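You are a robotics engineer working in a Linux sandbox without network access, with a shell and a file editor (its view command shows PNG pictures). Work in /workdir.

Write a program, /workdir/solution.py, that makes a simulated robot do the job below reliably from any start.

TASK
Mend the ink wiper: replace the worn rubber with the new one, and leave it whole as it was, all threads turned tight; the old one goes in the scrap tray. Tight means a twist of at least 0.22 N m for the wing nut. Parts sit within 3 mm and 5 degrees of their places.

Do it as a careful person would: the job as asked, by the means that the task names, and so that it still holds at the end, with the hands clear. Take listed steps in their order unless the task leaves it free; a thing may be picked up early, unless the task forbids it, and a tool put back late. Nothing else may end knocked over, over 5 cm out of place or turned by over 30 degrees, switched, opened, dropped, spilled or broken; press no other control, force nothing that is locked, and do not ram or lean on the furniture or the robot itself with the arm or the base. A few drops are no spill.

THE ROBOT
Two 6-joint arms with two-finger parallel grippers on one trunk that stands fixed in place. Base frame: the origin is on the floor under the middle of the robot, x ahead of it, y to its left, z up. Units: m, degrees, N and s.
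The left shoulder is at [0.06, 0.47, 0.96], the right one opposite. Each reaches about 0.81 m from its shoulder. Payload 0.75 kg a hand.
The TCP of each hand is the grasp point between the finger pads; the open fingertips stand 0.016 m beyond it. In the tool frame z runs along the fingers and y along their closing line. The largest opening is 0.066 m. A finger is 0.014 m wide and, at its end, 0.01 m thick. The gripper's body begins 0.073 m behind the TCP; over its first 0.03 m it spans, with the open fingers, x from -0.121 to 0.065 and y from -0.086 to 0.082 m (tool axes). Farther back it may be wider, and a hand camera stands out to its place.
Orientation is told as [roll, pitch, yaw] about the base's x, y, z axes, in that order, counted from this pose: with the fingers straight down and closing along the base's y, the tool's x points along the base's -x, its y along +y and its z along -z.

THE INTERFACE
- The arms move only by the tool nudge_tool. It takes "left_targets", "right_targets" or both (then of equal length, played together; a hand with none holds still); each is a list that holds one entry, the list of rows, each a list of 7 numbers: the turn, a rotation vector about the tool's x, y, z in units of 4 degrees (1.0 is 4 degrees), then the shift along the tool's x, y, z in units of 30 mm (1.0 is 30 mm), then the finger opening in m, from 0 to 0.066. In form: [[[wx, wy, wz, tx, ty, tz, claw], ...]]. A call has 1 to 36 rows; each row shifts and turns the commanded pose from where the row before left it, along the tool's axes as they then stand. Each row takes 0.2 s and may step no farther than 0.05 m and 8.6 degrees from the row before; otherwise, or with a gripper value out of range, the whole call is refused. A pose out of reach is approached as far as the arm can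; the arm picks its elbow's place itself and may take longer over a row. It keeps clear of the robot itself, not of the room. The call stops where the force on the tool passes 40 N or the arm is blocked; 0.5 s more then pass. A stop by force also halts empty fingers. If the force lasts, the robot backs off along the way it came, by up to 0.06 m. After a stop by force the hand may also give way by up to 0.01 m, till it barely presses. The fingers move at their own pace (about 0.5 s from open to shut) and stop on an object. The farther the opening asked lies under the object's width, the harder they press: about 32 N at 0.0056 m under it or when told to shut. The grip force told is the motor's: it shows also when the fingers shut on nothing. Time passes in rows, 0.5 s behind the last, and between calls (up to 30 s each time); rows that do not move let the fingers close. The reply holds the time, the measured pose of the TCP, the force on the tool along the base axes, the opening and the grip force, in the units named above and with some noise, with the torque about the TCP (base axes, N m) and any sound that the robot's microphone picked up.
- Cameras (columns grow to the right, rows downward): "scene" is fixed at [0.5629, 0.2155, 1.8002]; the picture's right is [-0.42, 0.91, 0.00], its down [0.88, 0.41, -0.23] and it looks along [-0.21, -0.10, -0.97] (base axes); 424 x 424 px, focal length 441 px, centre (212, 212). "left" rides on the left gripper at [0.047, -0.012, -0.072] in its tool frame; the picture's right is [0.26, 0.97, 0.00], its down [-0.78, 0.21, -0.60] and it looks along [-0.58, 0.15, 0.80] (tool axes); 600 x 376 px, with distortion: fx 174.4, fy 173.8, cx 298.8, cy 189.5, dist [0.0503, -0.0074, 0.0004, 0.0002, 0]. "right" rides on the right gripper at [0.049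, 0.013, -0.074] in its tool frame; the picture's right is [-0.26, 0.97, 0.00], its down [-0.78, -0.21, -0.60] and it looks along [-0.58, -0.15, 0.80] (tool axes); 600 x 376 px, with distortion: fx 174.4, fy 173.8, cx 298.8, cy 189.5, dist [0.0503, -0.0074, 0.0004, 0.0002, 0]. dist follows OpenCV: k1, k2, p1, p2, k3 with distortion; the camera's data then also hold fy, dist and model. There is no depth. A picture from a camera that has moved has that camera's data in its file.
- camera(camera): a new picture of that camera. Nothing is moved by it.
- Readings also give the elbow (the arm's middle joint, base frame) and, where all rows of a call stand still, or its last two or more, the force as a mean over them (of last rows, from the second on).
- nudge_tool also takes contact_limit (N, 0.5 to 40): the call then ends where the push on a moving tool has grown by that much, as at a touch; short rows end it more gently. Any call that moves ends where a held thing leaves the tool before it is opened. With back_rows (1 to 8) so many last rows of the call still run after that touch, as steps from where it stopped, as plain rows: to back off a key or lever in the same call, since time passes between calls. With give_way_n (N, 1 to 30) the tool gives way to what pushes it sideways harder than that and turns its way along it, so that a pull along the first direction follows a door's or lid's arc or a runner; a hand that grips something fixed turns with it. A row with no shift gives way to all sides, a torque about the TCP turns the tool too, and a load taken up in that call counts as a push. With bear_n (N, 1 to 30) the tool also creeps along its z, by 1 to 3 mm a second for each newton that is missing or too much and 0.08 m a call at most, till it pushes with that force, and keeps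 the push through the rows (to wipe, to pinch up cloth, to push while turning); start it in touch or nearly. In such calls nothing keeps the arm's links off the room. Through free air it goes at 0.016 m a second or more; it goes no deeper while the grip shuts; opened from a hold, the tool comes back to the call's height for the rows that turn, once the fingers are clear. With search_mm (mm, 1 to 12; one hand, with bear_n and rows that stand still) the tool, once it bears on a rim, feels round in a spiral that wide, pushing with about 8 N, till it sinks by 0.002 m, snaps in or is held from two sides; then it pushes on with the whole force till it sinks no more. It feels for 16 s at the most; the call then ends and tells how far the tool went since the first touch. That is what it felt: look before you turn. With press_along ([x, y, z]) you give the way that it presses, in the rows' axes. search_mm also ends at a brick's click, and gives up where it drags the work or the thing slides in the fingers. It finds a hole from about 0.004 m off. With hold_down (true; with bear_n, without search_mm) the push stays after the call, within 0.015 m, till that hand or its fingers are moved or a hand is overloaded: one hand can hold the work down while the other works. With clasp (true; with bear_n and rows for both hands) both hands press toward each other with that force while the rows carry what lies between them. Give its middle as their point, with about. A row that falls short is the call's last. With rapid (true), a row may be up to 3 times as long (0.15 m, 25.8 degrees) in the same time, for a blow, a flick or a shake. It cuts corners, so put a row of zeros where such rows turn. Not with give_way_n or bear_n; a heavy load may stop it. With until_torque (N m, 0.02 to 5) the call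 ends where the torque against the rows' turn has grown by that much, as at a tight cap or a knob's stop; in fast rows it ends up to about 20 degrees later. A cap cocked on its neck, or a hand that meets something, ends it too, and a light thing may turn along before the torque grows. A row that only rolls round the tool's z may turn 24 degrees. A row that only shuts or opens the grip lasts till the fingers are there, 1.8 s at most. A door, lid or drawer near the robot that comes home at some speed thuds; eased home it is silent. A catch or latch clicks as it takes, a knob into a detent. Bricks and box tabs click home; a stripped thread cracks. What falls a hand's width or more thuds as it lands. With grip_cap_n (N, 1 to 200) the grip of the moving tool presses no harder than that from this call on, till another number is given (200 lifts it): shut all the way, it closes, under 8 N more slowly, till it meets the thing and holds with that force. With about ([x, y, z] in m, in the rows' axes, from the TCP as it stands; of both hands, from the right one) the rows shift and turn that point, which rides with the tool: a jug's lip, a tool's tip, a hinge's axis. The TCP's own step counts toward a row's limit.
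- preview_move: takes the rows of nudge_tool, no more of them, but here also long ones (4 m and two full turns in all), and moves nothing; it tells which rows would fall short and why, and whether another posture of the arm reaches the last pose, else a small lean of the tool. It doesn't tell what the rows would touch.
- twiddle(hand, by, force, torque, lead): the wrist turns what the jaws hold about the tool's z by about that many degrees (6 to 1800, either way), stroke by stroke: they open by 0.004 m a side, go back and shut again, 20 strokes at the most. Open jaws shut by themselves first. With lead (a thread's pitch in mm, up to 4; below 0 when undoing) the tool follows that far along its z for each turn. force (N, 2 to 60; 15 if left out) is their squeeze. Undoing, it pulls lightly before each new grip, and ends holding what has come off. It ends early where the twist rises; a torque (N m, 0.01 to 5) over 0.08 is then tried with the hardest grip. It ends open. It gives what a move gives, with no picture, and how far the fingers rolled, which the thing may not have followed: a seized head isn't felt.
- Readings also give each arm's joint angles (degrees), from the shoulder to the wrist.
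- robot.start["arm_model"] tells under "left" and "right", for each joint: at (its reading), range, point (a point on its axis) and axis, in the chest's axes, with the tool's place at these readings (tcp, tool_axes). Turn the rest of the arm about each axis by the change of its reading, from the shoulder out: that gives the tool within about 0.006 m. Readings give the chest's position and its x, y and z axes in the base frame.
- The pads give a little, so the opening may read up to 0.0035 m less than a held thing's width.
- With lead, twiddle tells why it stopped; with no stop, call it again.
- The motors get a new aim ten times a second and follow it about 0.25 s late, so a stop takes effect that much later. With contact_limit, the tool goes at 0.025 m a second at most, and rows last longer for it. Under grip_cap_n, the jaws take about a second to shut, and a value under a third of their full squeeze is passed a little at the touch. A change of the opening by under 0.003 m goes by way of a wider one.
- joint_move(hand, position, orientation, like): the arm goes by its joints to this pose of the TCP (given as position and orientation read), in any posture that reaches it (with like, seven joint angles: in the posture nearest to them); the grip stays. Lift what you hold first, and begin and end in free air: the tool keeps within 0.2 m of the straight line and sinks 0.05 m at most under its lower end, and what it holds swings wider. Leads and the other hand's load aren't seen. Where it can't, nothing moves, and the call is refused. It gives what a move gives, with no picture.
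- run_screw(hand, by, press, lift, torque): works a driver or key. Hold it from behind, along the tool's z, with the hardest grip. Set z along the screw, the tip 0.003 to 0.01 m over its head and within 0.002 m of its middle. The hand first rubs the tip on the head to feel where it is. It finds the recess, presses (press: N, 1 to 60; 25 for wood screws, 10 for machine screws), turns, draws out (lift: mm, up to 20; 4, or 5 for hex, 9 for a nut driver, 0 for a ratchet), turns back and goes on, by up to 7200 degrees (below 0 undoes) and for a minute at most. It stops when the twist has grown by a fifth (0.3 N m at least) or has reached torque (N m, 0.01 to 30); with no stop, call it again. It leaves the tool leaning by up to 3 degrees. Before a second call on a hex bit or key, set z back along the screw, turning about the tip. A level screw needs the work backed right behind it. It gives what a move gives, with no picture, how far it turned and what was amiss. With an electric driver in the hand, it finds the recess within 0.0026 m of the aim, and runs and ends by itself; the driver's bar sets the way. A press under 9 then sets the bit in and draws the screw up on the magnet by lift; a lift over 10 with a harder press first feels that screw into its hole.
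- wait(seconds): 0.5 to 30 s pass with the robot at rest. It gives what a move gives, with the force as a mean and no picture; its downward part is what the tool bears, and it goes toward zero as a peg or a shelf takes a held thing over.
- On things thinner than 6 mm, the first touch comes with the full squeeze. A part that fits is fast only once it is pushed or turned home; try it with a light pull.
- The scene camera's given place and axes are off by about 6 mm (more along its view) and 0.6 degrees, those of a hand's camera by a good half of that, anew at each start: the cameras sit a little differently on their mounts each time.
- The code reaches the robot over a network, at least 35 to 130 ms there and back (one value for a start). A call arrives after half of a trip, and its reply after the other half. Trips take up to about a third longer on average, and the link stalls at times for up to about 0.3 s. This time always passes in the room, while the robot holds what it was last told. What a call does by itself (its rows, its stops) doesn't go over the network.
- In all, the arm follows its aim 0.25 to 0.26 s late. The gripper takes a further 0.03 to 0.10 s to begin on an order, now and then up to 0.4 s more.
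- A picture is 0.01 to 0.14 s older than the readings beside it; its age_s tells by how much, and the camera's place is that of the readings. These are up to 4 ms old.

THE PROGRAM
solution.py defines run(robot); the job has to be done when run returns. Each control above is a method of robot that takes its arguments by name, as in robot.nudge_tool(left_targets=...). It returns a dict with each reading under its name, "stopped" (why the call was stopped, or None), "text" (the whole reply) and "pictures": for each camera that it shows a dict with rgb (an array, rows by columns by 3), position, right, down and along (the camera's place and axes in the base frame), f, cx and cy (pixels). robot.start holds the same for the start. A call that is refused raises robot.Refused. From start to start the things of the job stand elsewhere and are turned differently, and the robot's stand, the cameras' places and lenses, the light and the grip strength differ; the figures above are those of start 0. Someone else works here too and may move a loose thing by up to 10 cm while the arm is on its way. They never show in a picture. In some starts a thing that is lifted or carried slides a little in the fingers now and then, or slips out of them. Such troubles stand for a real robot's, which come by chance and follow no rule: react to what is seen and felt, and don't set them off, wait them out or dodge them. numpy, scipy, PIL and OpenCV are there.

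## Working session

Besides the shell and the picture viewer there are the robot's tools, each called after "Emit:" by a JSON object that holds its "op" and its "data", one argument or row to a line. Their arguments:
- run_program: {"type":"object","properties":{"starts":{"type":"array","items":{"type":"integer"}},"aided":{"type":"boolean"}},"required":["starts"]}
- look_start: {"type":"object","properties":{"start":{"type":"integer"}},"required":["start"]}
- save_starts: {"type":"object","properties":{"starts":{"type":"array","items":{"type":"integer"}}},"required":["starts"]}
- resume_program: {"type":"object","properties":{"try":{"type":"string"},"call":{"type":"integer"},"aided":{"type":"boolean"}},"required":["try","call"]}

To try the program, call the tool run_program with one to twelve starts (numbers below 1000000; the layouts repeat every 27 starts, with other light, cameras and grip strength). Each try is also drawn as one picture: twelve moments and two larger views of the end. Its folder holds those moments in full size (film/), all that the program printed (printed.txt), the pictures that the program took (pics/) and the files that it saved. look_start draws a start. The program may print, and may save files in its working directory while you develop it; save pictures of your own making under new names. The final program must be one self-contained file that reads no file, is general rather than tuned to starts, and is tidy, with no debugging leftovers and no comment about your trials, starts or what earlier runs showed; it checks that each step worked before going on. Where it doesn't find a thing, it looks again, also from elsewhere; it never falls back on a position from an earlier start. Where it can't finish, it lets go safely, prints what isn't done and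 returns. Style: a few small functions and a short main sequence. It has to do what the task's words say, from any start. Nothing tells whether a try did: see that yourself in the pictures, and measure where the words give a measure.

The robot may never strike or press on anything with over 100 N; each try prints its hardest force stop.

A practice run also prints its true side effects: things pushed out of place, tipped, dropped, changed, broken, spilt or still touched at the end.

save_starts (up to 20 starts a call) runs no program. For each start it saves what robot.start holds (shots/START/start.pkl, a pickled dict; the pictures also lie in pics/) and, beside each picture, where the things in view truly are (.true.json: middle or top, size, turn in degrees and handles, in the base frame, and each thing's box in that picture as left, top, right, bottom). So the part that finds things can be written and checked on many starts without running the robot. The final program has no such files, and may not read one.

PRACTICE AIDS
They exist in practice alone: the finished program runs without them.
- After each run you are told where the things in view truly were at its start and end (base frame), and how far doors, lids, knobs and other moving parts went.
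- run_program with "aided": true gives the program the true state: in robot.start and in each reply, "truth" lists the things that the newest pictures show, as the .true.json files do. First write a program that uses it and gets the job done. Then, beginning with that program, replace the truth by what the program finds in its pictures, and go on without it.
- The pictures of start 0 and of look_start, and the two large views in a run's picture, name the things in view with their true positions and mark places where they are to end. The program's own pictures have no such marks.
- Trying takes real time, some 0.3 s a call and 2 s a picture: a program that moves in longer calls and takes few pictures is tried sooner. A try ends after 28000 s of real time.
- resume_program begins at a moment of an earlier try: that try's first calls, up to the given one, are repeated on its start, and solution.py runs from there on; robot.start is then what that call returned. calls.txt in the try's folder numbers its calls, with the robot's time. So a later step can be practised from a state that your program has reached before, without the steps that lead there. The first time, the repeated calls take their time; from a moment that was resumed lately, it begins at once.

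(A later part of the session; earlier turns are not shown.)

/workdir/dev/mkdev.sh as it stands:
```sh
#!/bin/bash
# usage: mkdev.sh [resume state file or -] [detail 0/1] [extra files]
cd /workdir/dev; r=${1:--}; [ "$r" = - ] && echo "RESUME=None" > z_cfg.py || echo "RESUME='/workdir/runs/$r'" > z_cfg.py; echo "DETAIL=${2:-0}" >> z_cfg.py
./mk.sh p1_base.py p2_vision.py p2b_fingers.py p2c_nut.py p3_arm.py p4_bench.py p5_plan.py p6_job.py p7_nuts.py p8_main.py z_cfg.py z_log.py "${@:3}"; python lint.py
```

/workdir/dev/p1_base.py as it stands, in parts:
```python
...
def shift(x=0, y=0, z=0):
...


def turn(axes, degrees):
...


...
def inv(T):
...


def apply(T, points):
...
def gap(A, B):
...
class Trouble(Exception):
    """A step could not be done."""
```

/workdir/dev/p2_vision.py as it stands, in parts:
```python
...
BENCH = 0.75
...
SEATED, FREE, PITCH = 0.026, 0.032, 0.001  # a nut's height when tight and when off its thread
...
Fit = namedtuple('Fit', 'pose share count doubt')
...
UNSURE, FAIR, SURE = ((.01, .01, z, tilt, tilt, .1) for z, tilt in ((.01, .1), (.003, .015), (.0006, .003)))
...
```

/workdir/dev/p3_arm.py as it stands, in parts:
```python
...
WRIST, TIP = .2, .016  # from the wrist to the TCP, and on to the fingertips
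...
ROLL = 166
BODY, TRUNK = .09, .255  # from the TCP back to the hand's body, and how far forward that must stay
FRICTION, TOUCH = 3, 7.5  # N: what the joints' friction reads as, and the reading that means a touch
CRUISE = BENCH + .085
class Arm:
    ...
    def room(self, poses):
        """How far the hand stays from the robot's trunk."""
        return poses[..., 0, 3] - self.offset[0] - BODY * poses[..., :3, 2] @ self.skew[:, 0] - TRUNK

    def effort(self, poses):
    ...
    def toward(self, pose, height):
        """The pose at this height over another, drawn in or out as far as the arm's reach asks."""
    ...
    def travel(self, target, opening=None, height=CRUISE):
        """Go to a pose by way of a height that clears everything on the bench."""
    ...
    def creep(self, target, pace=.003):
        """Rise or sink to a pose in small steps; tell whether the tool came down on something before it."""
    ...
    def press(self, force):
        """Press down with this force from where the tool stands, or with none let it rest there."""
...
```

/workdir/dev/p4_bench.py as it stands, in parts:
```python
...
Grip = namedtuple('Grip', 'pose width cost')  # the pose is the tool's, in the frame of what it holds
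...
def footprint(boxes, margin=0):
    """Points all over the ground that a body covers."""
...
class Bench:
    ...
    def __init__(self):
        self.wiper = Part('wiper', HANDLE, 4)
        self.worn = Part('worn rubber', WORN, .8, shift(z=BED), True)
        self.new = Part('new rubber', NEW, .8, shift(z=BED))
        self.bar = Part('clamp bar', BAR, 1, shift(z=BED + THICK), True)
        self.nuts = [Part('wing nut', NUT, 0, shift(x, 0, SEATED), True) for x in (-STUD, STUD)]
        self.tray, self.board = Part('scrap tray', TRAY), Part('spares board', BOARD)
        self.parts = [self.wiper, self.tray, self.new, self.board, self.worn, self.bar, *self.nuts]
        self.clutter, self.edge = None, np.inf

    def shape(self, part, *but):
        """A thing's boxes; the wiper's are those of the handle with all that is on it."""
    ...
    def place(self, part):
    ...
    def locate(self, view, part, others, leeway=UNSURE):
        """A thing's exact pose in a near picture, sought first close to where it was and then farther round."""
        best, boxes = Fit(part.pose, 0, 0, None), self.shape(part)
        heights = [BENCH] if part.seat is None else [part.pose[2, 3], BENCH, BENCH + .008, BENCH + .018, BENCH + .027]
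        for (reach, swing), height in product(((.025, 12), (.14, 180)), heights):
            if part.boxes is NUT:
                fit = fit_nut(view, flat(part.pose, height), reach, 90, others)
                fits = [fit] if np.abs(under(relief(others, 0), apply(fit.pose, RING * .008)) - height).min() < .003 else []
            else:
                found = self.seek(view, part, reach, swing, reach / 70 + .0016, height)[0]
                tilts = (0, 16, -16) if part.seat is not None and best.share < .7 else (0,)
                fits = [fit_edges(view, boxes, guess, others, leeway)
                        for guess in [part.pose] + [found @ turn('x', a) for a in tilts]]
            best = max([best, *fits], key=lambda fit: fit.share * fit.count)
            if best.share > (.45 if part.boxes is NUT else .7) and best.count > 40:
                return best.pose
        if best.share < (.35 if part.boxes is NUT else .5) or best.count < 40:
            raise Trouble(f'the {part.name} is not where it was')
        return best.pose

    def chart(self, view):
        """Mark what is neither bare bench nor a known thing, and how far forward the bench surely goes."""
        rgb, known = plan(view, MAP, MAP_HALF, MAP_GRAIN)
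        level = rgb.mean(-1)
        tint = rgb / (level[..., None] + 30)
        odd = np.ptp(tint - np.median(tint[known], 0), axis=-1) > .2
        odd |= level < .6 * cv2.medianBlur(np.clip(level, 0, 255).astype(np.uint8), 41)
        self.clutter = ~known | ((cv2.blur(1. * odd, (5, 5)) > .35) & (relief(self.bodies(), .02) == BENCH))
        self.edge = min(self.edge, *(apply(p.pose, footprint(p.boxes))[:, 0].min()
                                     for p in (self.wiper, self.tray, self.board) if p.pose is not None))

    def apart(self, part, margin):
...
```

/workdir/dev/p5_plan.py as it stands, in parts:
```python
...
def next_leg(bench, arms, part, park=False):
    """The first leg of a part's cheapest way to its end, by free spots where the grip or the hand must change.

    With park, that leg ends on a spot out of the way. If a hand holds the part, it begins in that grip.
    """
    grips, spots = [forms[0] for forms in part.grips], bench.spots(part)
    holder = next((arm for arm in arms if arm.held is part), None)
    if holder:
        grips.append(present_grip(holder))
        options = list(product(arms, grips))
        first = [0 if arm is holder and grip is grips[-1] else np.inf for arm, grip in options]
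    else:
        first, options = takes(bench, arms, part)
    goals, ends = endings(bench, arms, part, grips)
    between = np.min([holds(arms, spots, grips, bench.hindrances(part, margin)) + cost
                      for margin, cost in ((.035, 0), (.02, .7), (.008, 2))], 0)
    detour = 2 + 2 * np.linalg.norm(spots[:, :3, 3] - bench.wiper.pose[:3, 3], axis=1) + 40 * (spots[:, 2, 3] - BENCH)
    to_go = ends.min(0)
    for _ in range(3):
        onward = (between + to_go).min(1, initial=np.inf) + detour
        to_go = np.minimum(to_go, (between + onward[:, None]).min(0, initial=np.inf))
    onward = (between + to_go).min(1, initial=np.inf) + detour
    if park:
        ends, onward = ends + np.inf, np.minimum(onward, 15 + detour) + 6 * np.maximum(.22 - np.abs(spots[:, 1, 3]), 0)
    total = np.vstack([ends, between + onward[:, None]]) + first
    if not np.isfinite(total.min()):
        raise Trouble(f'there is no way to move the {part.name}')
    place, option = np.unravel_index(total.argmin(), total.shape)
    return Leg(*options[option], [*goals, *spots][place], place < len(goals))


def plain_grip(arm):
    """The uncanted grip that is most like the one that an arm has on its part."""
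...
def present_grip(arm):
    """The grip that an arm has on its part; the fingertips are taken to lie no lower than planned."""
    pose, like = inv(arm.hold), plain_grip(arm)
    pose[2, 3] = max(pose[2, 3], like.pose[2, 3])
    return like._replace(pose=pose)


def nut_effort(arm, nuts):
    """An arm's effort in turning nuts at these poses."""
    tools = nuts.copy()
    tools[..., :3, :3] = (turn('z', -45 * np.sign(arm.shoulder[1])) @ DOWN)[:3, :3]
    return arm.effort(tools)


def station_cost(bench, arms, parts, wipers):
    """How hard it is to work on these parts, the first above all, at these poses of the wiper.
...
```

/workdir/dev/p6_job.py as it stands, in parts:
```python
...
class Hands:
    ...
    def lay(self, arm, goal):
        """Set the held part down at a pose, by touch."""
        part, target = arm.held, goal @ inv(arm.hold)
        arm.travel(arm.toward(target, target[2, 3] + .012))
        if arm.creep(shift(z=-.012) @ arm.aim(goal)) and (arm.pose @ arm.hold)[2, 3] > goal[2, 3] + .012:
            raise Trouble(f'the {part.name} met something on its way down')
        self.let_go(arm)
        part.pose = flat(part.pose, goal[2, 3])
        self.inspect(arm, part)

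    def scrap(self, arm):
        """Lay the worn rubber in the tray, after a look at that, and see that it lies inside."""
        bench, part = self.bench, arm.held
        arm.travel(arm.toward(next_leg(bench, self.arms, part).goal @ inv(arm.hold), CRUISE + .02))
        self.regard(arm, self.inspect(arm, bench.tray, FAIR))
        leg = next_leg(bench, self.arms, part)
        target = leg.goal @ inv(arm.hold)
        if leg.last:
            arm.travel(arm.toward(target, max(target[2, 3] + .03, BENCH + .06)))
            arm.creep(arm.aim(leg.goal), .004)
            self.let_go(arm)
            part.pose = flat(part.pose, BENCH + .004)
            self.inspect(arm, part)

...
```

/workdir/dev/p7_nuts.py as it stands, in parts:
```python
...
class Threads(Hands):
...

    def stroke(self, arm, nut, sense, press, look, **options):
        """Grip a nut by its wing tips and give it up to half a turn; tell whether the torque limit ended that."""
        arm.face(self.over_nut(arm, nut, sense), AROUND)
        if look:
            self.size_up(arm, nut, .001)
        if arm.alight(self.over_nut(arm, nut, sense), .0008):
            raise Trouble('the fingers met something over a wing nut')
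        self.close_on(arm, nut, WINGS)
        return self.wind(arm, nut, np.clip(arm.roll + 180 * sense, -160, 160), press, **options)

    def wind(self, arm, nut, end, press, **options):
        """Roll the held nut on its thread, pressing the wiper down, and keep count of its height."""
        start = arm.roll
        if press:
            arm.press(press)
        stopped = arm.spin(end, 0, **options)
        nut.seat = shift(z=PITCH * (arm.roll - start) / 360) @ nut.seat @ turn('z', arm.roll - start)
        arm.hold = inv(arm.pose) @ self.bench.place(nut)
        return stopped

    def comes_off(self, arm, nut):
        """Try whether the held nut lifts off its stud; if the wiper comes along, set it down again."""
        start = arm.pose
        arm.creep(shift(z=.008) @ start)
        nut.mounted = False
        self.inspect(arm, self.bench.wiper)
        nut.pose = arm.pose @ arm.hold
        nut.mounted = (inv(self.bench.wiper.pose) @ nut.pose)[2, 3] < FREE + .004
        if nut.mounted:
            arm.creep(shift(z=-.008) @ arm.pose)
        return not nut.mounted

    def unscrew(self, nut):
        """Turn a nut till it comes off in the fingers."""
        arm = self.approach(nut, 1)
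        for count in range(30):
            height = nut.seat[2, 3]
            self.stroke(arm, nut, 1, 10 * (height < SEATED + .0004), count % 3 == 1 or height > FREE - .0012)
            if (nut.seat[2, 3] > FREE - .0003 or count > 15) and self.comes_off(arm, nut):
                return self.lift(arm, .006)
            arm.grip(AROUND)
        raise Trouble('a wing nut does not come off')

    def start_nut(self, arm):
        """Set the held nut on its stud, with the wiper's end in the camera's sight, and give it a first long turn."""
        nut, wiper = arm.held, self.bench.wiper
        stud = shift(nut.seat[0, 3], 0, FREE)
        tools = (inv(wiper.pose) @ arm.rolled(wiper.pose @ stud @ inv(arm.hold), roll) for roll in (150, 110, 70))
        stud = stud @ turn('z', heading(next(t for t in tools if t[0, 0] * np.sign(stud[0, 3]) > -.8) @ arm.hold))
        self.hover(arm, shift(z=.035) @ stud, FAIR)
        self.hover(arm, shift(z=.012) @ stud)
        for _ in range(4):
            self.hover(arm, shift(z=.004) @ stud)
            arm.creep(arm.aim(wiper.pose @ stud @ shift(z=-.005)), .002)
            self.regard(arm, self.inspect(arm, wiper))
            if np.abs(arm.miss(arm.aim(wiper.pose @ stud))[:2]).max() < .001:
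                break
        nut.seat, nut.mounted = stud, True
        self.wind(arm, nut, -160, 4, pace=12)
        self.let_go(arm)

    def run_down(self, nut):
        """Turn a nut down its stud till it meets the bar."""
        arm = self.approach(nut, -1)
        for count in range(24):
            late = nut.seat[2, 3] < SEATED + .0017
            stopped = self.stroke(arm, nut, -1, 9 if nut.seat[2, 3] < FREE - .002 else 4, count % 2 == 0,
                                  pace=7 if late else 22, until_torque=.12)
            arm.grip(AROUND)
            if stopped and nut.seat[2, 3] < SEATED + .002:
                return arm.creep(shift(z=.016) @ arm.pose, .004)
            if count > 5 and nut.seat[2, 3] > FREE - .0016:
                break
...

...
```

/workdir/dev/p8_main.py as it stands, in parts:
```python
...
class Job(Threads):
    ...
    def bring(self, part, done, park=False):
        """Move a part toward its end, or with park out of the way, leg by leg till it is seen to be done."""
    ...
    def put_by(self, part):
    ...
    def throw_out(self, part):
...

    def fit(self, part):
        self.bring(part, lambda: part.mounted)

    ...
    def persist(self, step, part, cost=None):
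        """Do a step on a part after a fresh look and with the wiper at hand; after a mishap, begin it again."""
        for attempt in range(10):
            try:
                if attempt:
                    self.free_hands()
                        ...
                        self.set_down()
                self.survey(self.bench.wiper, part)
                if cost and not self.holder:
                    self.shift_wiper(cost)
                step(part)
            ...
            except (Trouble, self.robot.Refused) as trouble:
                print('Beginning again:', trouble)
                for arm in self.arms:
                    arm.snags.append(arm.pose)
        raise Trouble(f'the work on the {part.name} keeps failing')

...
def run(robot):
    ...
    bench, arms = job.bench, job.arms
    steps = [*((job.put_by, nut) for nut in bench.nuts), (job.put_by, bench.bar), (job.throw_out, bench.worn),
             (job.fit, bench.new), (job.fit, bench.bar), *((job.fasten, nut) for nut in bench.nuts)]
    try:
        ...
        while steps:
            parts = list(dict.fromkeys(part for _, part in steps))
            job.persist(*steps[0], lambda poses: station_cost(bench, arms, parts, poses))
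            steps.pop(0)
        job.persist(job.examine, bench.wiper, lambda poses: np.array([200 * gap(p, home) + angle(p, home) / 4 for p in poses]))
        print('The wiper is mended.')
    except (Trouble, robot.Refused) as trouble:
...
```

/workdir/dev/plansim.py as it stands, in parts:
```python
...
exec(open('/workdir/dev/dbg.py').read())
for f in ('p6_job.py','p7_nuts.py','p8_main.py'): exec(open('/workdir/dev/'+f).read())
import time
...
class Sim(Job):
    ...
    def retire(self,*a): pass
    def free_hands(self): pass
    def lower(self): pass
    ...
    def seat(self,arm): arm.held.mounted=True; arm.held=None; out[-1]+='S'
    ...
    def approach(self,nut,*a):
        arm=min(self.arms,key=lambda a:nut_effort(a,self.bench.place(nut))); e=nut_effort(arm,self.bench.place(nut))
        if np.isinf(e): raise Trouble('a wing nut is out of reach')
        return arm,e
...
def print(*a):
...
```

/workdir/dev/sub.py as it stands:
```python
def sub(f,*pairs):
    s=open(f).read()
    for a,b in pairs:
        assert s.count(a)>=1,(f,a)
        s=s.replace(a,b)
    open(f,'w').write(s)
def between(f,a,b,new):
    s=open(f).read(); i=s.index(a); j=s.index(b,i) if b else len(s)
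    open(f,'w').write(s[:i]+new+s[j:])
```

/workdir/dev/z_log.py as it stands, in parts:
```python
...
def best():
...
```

```bash
cd /workdir/dev && mkdir -p old/v26 && cp p*.py old/v26/ && python - <<'E'
from sub import *
sub('p1_base.py',('''    """A step could not be done."""
''','''    """A step could not be done."""


class NoWay(Trouble):
    """There is no room or reach for a move."""
'''))
sub('p3_arm.py',('''BODY, TRUNK = .09, .255  # from the TCP back to the hand's body, and how far forward that must stay
''','''KEEP_OUT = ((.09, .255), (WRIST, .232))  # for the hand's body and the wrist: how far behind the TCP, and the least x
'''),('''        """How far the hand stays from the robot's trunk."""
        return poses[..., 0, 3] - self.offset[0] - BODY * poses[..., :3, 2] @ self.skew[:, 0] - TRUNK
''','''        """How much nearer to the robot's trunk the hand could come."""
        x, lean = poses[..., 0, 3] - self.offset[0], poses[..., :3, 2] @ self.skew[:, 0]
        return np.min([x - behind * lean - least for behind, least in KEEP_OUT], 0)
'''))
sub('p4_bench.py',("        self.clutter, self.edge = None, np.inf\n","        self.clutter, self.edge = None, None\n"),
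('''        """Mark what is neither bare bench nor a known thing, and how far forward the bench surely goes."""''','''        """Mark what is neither bare bench nor a known thing; the things as first found tell how near the bench comes."""'''),
('''        self.edge = min(self.edge, *(apply(p.pose, footprint(p.boxes))[:, 0].min()
                                     for p in (self.wiper, self.tray, self.board) if p.pose is not None))
''','''        self.edge = self.edge or min(apply(p.pose, footprint(p.boxes))[:, 0].min()
                                     for p in (self.wiper, self.tray, self.board) if p.pose is not None)
'''),
("        best, boxes = Fit(part.pose, 0, 0, None), self.shape(part)\n","        best, boxes, least = Fit(part.pose, 0, 0, None), self.shape(part), 20 if leeway is SURE else 40\n"),
("and best.count > 40:","and best.count > least:"),("or best.count < 40:","or best.count < least:"))
sub('p5_plan.py',('''    if holder:
        grips.append(present_grip(holder))
        options = list(product(arms, grips))
        first = [0 if arm is holder and grip is grips[-1] else np.inf for arm, grip in options]
''','''    if park:
        spots = spots[np.linalg.norm(spots[:, :2, 3] - bench.place(part)[:2, 3], axis=1) > .06]
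    if holder:
        grips += [plain_grip(holder), present_grip(holder)]
        options, first = list(product(arms, grips)), np.full((len(arms), len(grips)), np.inf)
        first[arms.index(holder), -2:] = 15, 0
'''),("between + onward[:, None]]) + first\n","between + onward[:, None]]) + first.ravel()\n"),
("raise Trouble(f'there is no way to move","raise NoWay(f'there is no way to move"),
('''    """The grip that an arm has on its part; the fingertips are taken to lie no lower than planned."""
    pose, like = inv(arm.hold), plain_grip(arm)
    pose[2, 3] = max(pose[2, 3], like.pose[2, 3])
    return like._replace(pose=pose)
''','''    """The grip that an arm has on its part, set upright and no lower than planned; if it is canted, it costs more."""
    pose, like = inv(arm.hold), plain_grip(arm)
    cant = np.degrees(np.arctan(pose[2, 1] / pose[2, 2]))
    pose = shift(z=max(like.pose[2, 3] - pose[2, 3], 0)) @ pose @ turn('x', -cant)
    return Grip(pose, like.width, like.cost + 8 * (abs(cant) > 4.5))
'''))
sub('p6_job.py',("        part, target = arm.held, goal @ inv(arm.hold)\n        arm.travel(arm.toward(target, target[2, 3] + .012))","        part, target = arm.held, goal @ present_grip(arm).pose\n        arm.travel(arm.toward(target, target[2, 3] + .012))"),
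('''        """Lay the worn rubber in the tray, after a look at that, and see that it lies inside."""
        bench, part = self.bench, arm.held
        arm.travel(arm.toward(next_leg(bench, self.arms, part).goal @ inv(arm.hold), CRUISE + .02))
''','''        """Lay the worn rubber in the tray, after a look at that from beside it, and see how it lies."""
        bench, part = self.bench, arm.held
        goal = next_leg(bench, self.arms, part).goal
        beside = (arm.toward(goal @ shift(y=y) @ inv(arm.hold), CRUISE + .02) for y in (-.09, .09))
        arm.travel(min(beside, key=lambda pose: gap(pose, arm.pose) - 2 * abs((inv(goal) @ pose)[1, 3])))
'''))
sub('p7_nuts.py',('''    def stroke(self, arm, nut, sense, press, look, **options):''','''    def stroke(self, arm, nut, sense, look, **options):'''),
("        return self.wind(arm, nut, np.clip(arm.roll + 180 * sense, -160, 160), press, **options)","        return self.wind(arm, nut, np.clip(arm.roll + 180 * sense, -160, 160), **options)"),
("    def wind(self, arm, nut, end, press, **options):","    def wind(self, arm, nut, end, **options):"),
("        if press:\n            arm.press(press)\n","        arm.press(10 if nut.seat[2, 3] < FREE - .002 else 5)\n"),
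("        start = arm.pose\n        arm.creep(shift(z=.008) @ start)\n","        arm.press(0)\n        arm.creep(shift(z=.008) @ arm.pose)\n"),
('''            height = nut.seat[2, 3]
            self.stroke(arm, nut, 1, 10 * (height < SEATED + .0004), count % 3 == 1 or height > FREE - .0012)
''','''            self.stroke(arm, nut, 1, count % 3 == 1 or nut.seat[2, 3] > FREE - .0012)
'''),
("self.wind(arm, nut, -160, 4, pace=12)","self.wind(arm, nut, -160, pace=12)"),
('''            stopped = self.stroke(arm, nut, -1, 9 if nut.seat[2, 3] < FREE - .002 else 4, count % 2 == 0,
                                  pace=7 if late else 22, until_torque=.12)
''','''            stopped = self.stroke(arm, nut, -1, count % 2 == 0, pace=7 if late else 22, until_torque=.12)
'''))
sub('p8_main.py',('''    def free_hands(self):''','''    def make_room(self, part, rank):
        """Lay aside another loose part: of those near this one or near the middle of the bench, the one of this rank."""
        bench, places = self.bench, (self.bench.place(part), shift(self.bench.edge + .07, 0, BENCH))
        loose = [p for p in (bench.new, bench.bar, *bench.nuts) if not p.mounted and p is not part]
        if loose:
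            other = sorted(loose, key=lambda p: min(gap(p.pose, place) for place in places))[rank % len(loose)]
            old = other.pose
            self.bring(other, lambda: gap(other.pose, old) > .05, park=True)

    def free_hands(self):'''),
('''        for attempt in range(10):
            try:
''','''        blocked = 0
        for attempt in range(10):
            try:
'''),
('''                if cost and not self.holder:
''','''                if blocked and not self.holder:
                    self.make_room(part, blocked - 1)
                if cost and not self.holder:
'''),
('''                print('Beginning again:', trouble)
''','''                print('Beginning again:', trouble)
                blocked = blocked + 1 if isinstance(trouble, NoWay) else 0
'''))
E
./mkdev.sh - 0; python plansim.py 0 0 5 2 12 7; python plansim.py 1 0.004 5 5 5
```

```text
undefined set()
unused [] []
5 W:l0.4(126,40) Ul1.1 Ul0.0 bar:l0.8 !noway worn rubber bar:l1.1 !noway worn rubber nut:l0.0 !noway worn rubber new:l0.0 !noway worn rubber nut:l0.0 !noway worn rubber nut:l0.0 !noway worn rubber bar:l1.1 !noway worn rubber nut:l0.0 !noway worn rubber nut:l0.0 !noway worn rubber bar:l1.1 !noway worn rubber Stopped: the work on the worn rubber kee home 125,41 [71s]
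2 new:l0.0 W:r0.8(60,0) Ul0.0 Ur0.0 bar:r0.4 old:r0.4T new:l0.0S bar:r0.4S nut:l0.0Sl0.0 nut:r0.0Sr0.0 W:r0.8(60,0) OK home 2,1 [33s]
12 Ur0.0 Ur0.0 bar:r0.0 old:r0.0T new:r0.8S bar:r0.0S nut:r0.0Sr0.0 nut:r0.0Sr0.0 OK home 0,0 [55s]
7 Ul0.0 W:l1.1(32,0) Ul0.6 bar:l1.1 W:l0.8(22,8) W:l0.8(32,8) old:r1.1T W:l0.4(50,0) new:l0.0S bar:l1.1S nut:l0.0Sl0.0 nut:l0.0Sl0.5 W:l0.4(42,16) OK home 3,1 [16s]
5 W:l0.4(104,32) Ul0.9 Ul0.5 bar:l0.8 !noway worn rubber bar:l1.1 !noway worn rubber new:l0.0 !noway worn rubber nut:l0.0 !noway worn rubber nut:l0.0 !noway worn rubber nut:l0.0 !noway worn rubber bar:l1.1 !noway worn rubber nut:l0.0 !noway worn rubber nut:l0.0 !noway worn rubber bar:l1.1 !noway worn rubber Stopped: the work on the worn rubber kee home 106,31 [46s]
5 W:l0.4(104,32) Ul0.9 Ul0.5 bar:l0.8 !noway worn rubber bar:l1.1 !noway worn rubber new:l0.0 !noway worn rubber nut:l0.0 !noway worn rubber nut:l0.0 !noway worn rubber nut:l0.0 !noway worn rubber bar:l1.1 !noway worn rubber nut:l0.0 !noway worn rubber nut:l0.0 !noway worn rubber bar:l1.1 !noway worn rubber Stopped: the work on the worn rubber kee home 106,31 [82s]
5 W:l0.4(104,32) Ul0.9 Ul0.5 bar:l0.8 !noway worn rubber bar:l1.1 !noway worn rubber new:l0.0 !noway worn rubber nut:l0.0 !noway worn rubber nut:l0.0 !noway worn rubber nut:l0.0 !noway worn rubber bar:l1.1 !noway worn rubber nut:l0.0 !noway worn rubber nut:l0.0 !noway worn rubber bar:l1.1 !noway worn rubber Stopped: the work on the worn rubber kee home 106,31 [67s]
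```

```bash
cd /workdir/dev; python - <<'E'
import cv2
a=cv2.imread('sim0.png'); cv2.imwrite('a.png',cv2.resize(a,None,fx=2,fy=2))
E
```

```text
(no output)
```

View /workdir/dev/a.png

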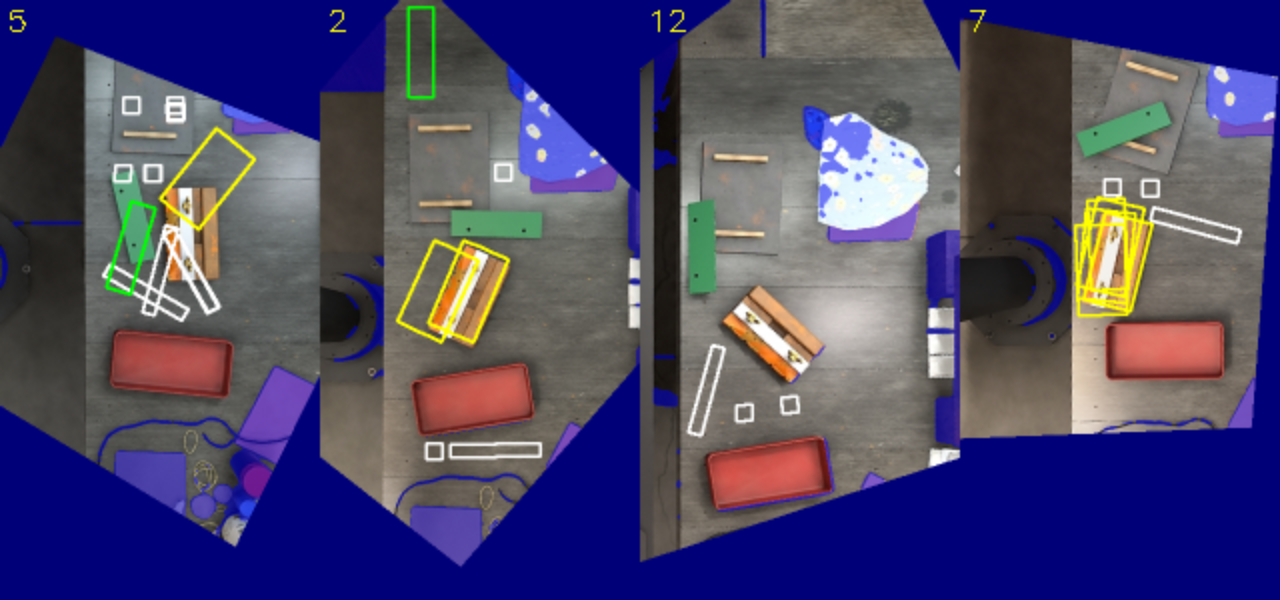

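```bash
cd /workdir/dev && python - <<'E'
from sub import *
sub('p8_main.py',('''    def fit(self, part):''','''    def remove(self, part):
        """Throw a part out; while other parts are in the way of that, put it by."""
        try:
            self.throw_out(part)
        except NoWay:
            self.put_by(part)

    def fit(self, part):'''),
('''(job.put_by, bench.bar), (job.throw_out, bench.worn),
             (job.fit, bench.new), (job.fit, bench.bar), *((job.fasten, nut) for nut in bench.nuts)]''','''(job.put_by, bench.bar), (job.remove, bench.worn),
             (job.fit, bench.new), (job.fit, bench.bar), *((job.fasten, nut) for nut in bench.nuts)]'''),
('''        print('The wiper is mended.')''','''        job.persist(job.throw_out, bench.worn)
        print('The wiper is mended.')'''))
E
(python plansim.py 0 0 5 > o1.txt; python plansim.py 2 0.02 5 25 9 7 2 11 26 17 >> o1.txt 2>&1 ) & (python plansim.py 1 0.004 5 > o2.txt;  python plansim.py 3 0.02 5 25 9 7 2 21 26 23 >> o2.txt 2>&1); wait; cut -c1-330 o1.txt o2.txt
```

```text
5 W:l0.4(126,40) Ul1.1 Ul0.0 bar:l0.8 old:l1.1 new:l0.0S bar:l0.4S nut:l0.0Sl1.1 nut:l0.0Sl0.0 W:l0.0(139,16) W:l0.4(120,56) old:l1.4 old:r1.1T OK home 59,31 [48s]
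5 W:l0.8(100,32) Ul0.8 Ul1.2 bar:l0.7 !noway worn rubber bar:l1.4 !noway worn rubber nut:l0.0 !noway worn rubber new:l1.7 old:l0.0 old:r2.0T new:l2.0 new:l0.0S bar:l1.1S nut:l0.0Sl0.8 !noway wing nut Stopped: the work on the wing nut keeps  home 117,20 [59s]
25 W:l0.4(124,16) Ul0.0 Ur0.1 bar:l0.0 old:r0.4T new:l0.0S bar:l0.0S nut:l0.0Sl0.0 nut:r0.0Sr0.1 W:l0.4(124,16) OK home 37,9 [21s]
9 W:l0.5(73,48) Ul0.0 Ul0.2 bar:l0.3 old:r1.1T new:l0.0S bar:l0.0S nut:l0.0Sl0.0 nut:l0.0Sl0.2 W:l0.0(73,48) OK home 9,9 [21s]
7 Ul0.0 Ul1.0 bar:l0.8 old:r1.1T new:l0.0S bar:l0.8S nut:l0.0Sl0.0 nut:l0.0Sl1.0 OK home 33,1 [15s]
2 W:r0.4(60,24) Ul0.0 Ur0.0 bar:r0.0 old:r0.0T new:l0.0S bar:r0.0S nut:l0.0Sl0.0 nut:r0.0Sr0.0 W:r0.4(60,24) OK home 39,6 [18s]
11 W:l0.0(85,0) Ul0.0 Ul0.0 bar:l0.4 old:r1.1T new:l2.3 new:l1.1 new:l1.1S bar:l0.4S nut:l0.0Sl0.0 nut:l0.0Sl0.0 W:l0.0(85,0) OK home 25,7 [32s]
26 W:r0.0(92,56) W:r0.0(45,24) Ur0.0 Ur0.1 bar:r0.0 old:r0.0T new:r1.1S bar:r0.0S nut:r0.0Sr0.0 nut:r0.0Sr0.1 W:r0.0(41,56) W:r0.0(20,24) OK home 36,11 [34s]
17 W:l0.0(136,0) Ul0.0 Ur0.0 bar:l0.0 old:r0.0T new:l0.0S bar:l0.0S nut:l0.0Sl0.0 nut:r0.0Sr0.0 W:l0.0(136,0) OK home 26,7 [25s]
5 W:l0.4(104,32) Ul0.9 Ul0.5 bar:l0.8 old:l1.1 new:l0.0S bar:l0.4S nut:l0.0Sl0.9 nut:l0.0Sl0.5 W:l0.5(50,32) old:l1.7 old:r1.1T OK home 61,1 [46s]
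5 Ul0.1 !a wing nut is out of reach Stopped: the work on the wing nut keeps  home 38,6 [14s]
25 W:l0.0(130,32) Ul0.0 Ul0.0 bar:l0.3 old:r0.8T new:l0.0S bar:l0.0S nut:l0.0Sl0.0 nut:l0.0Sl0.0 W:l0.0(130,32) OK home 16,1 [28s]
9 !a wing nut is out of reach Stopped: the work on the wing nut keeps  home 38,4 [24s]
7 W:l0.4(58,0) W:l0.0(40,0) Ul0.0 Ul1.1 bar:l1.1 W:l0.8(10,0) old:r1.1T W:l0.8(51,16) new:l0.0S bar:l0.8S !noway wing nut nut:l0.0 !noway wing nut nut:l0.0 !noway wing nut nut:l0.0 !noway wing nut nut:l0.0 !noway wing nut nut:l0.0 !noway wing nut nut:l0.0 !noway wing nut nut:l0.0 !noway wing nut nut:l0.0 !noway wing nut nut:l0.0
2 new:l0.0 W:r0.8(50,8) Ul0.0 Ur0.0 bar:r0.7 old:r0.4T new:l0.0S bar:r0.4S nut:l0.0Sl0.0 nut:r0.0Sr0.0 W:r0.8(50,8) OK home 15,14 [19s]
21 W:r0.8(124,16) Ul0.0 Ur0.0 bar:r0.0 old:r0.0T new:l0.0S bar:r0.0S nut:l0.0Sl0.0 nut:r0.0Sr0.0 W:r0.8(124,16) OK home 16,8 [32s]
26 W:r0.0(126,24) Ur0.0 Ur0.0 bar:r0.0 old:r0.0T new:l1.1 new:l1.1S bar:r0.0S nut:r0.0Sr0.0 nut:r0.0Sr0.0 W:r0.0(126,24) OK home 23,10 [28s]
23 W:r0.0(64,8) Ur0.0 Ur0.0 bar:r0.4 old:r0.0T new:l0.8S bar:r0.4S nut:r0.0Sr0.0 nut:r0.0Sr0.0 W:r0.0(64,8) OK home 37,12 [34s]
```

```bash
cd /workdir/dev && python - <<'E'
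from sub import *
sub('p8_main.py',('''*((job.fasten, nut) for nut in bench.nuts)]''','''*((job.fasten, nut) for nut in bench.nuts),
             (job.throw_out, bench.worn)]'''),
('''        job.persist(job.throw_out, bench.worn)
''',''),
('''            parts = list(dict.fromkeys(part for _, part in steps))
            job.persist(*steps[0], lambda poses: station_cost(bench, arms, parts, poses))
''','''            parts = list(dict.fromkeys(part for _, part in steps[:-1]))
            job.persist(*steps[0], parts and (lambda poses: station_cost(bench, arms, parts, poses)))
'''))
sub('p5_plan.py',("    tools = nuts.copy()\n","    tools = shift(z=.025) @ nuts\n"))
E
(python plansim.py 0 0 5 7 9 > o1.txt; python plansim.py 2 0.02 5 >> o1.txt 2>&1 ) & (python plansim.py 1 0.004 5 7 9 > o2.txt;  python plansim.py 3 0.02 7 >> o2.txt 2>&1); wait; cut -c1-330 o1.txt o2.txt; ./mkdev.sh - 0
```

```text
5 W:l0.4(126,40) W:l0.4(36,0) Ul0.9 Ul0.0 bar:l0.8 old:l1.1 new:l0.0S bar:l0.4S nut:l0.0Sl0.9 nut:l0.0Sl0.0 old:l1.4 old:r1.1T W:l0.0(92,40) OK home 0,1 [51s]
7 Ul0.0 W:l1.1(32,0) Ul0.7 bar:l1.1 W:l0.4(36,16) old:r1.1T W:l0.4(30,0) new:l0.0S bar:l1.1S nut:l0.0Sl0.0 nut:l0.0Sl0.6 W:l0.4(42,16) OK home 2,0 [30s]
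9 W:l2.4(45,24) Ul0.0 Ul1.0 bar:l0.3 old:r1.1T new:l0.0S bar:l0.0S nut:l0.0Sl0.0 nut:l0.0Sl1.0 W:l3.1(45,24) OK home 3,1 [24s]
5 W:l0.8(36,0) Ul0.0 !a wing nut is out of reach Stopped: the work on the wing nut keeps  home 41,12 [25s]
5 W:l0.4(104,32) Ul1.0 Ul0.6 bar:l0.8 old:l1.1 new:l0.0S bar:l0.4S nut:l0.0Sl1.0 nut:l0.0Sl0.6 old:l1.4 old:r1.1T W:l0.5(104,32) OK home 5,1 [56s]
7 W:l0.0(22,8) Ul0.0 Ul1.1 bar:l0.8 old:r1.1T new:l0.0S bar:l0.8S nut:l0.0Sl0.0 nut:l0.0Sl1.1 W:l0.0(22,8) OK home 5,2 [30s]
9 W:r1.1(78,40) Ul0.0 Ur0.8 bar:l0.4 old:r0.8T new:l0.3S bar:l0.4S nut:l0.0Sl0.0 nut:r0.0Sr0.8 W:r1.1(78,40) OK home 6,0 [22s]
7 W:l0.4(67,0) Ul0.0 Ul0.0 bar:l1.1 W:l0.8(50,0) old:r1.1T W:l0.8(50,0) new:l0.0S bar:l1.1S nut:l0.0Sl0.0 nut:l0.0Sl0.0 W:l0.4(67,0) OK home 15,2 [22s]
undefined set()
unused [] []
```

```bash
cd /workdir/dev && python - <<'E'
from sub import *
sub('p7_nuts.py',("raise Trouble('a wing nut is out of reach')","raise NoWay('a wing nut is out of reach')"))
sub('plansim.py',("raise Trouble('a wing nut is out of reach')","raise NoWay('a wing nut is out of reach')"))
E
./mkdev.sh - 0
```

```text
undefined set()
unused [] []
```

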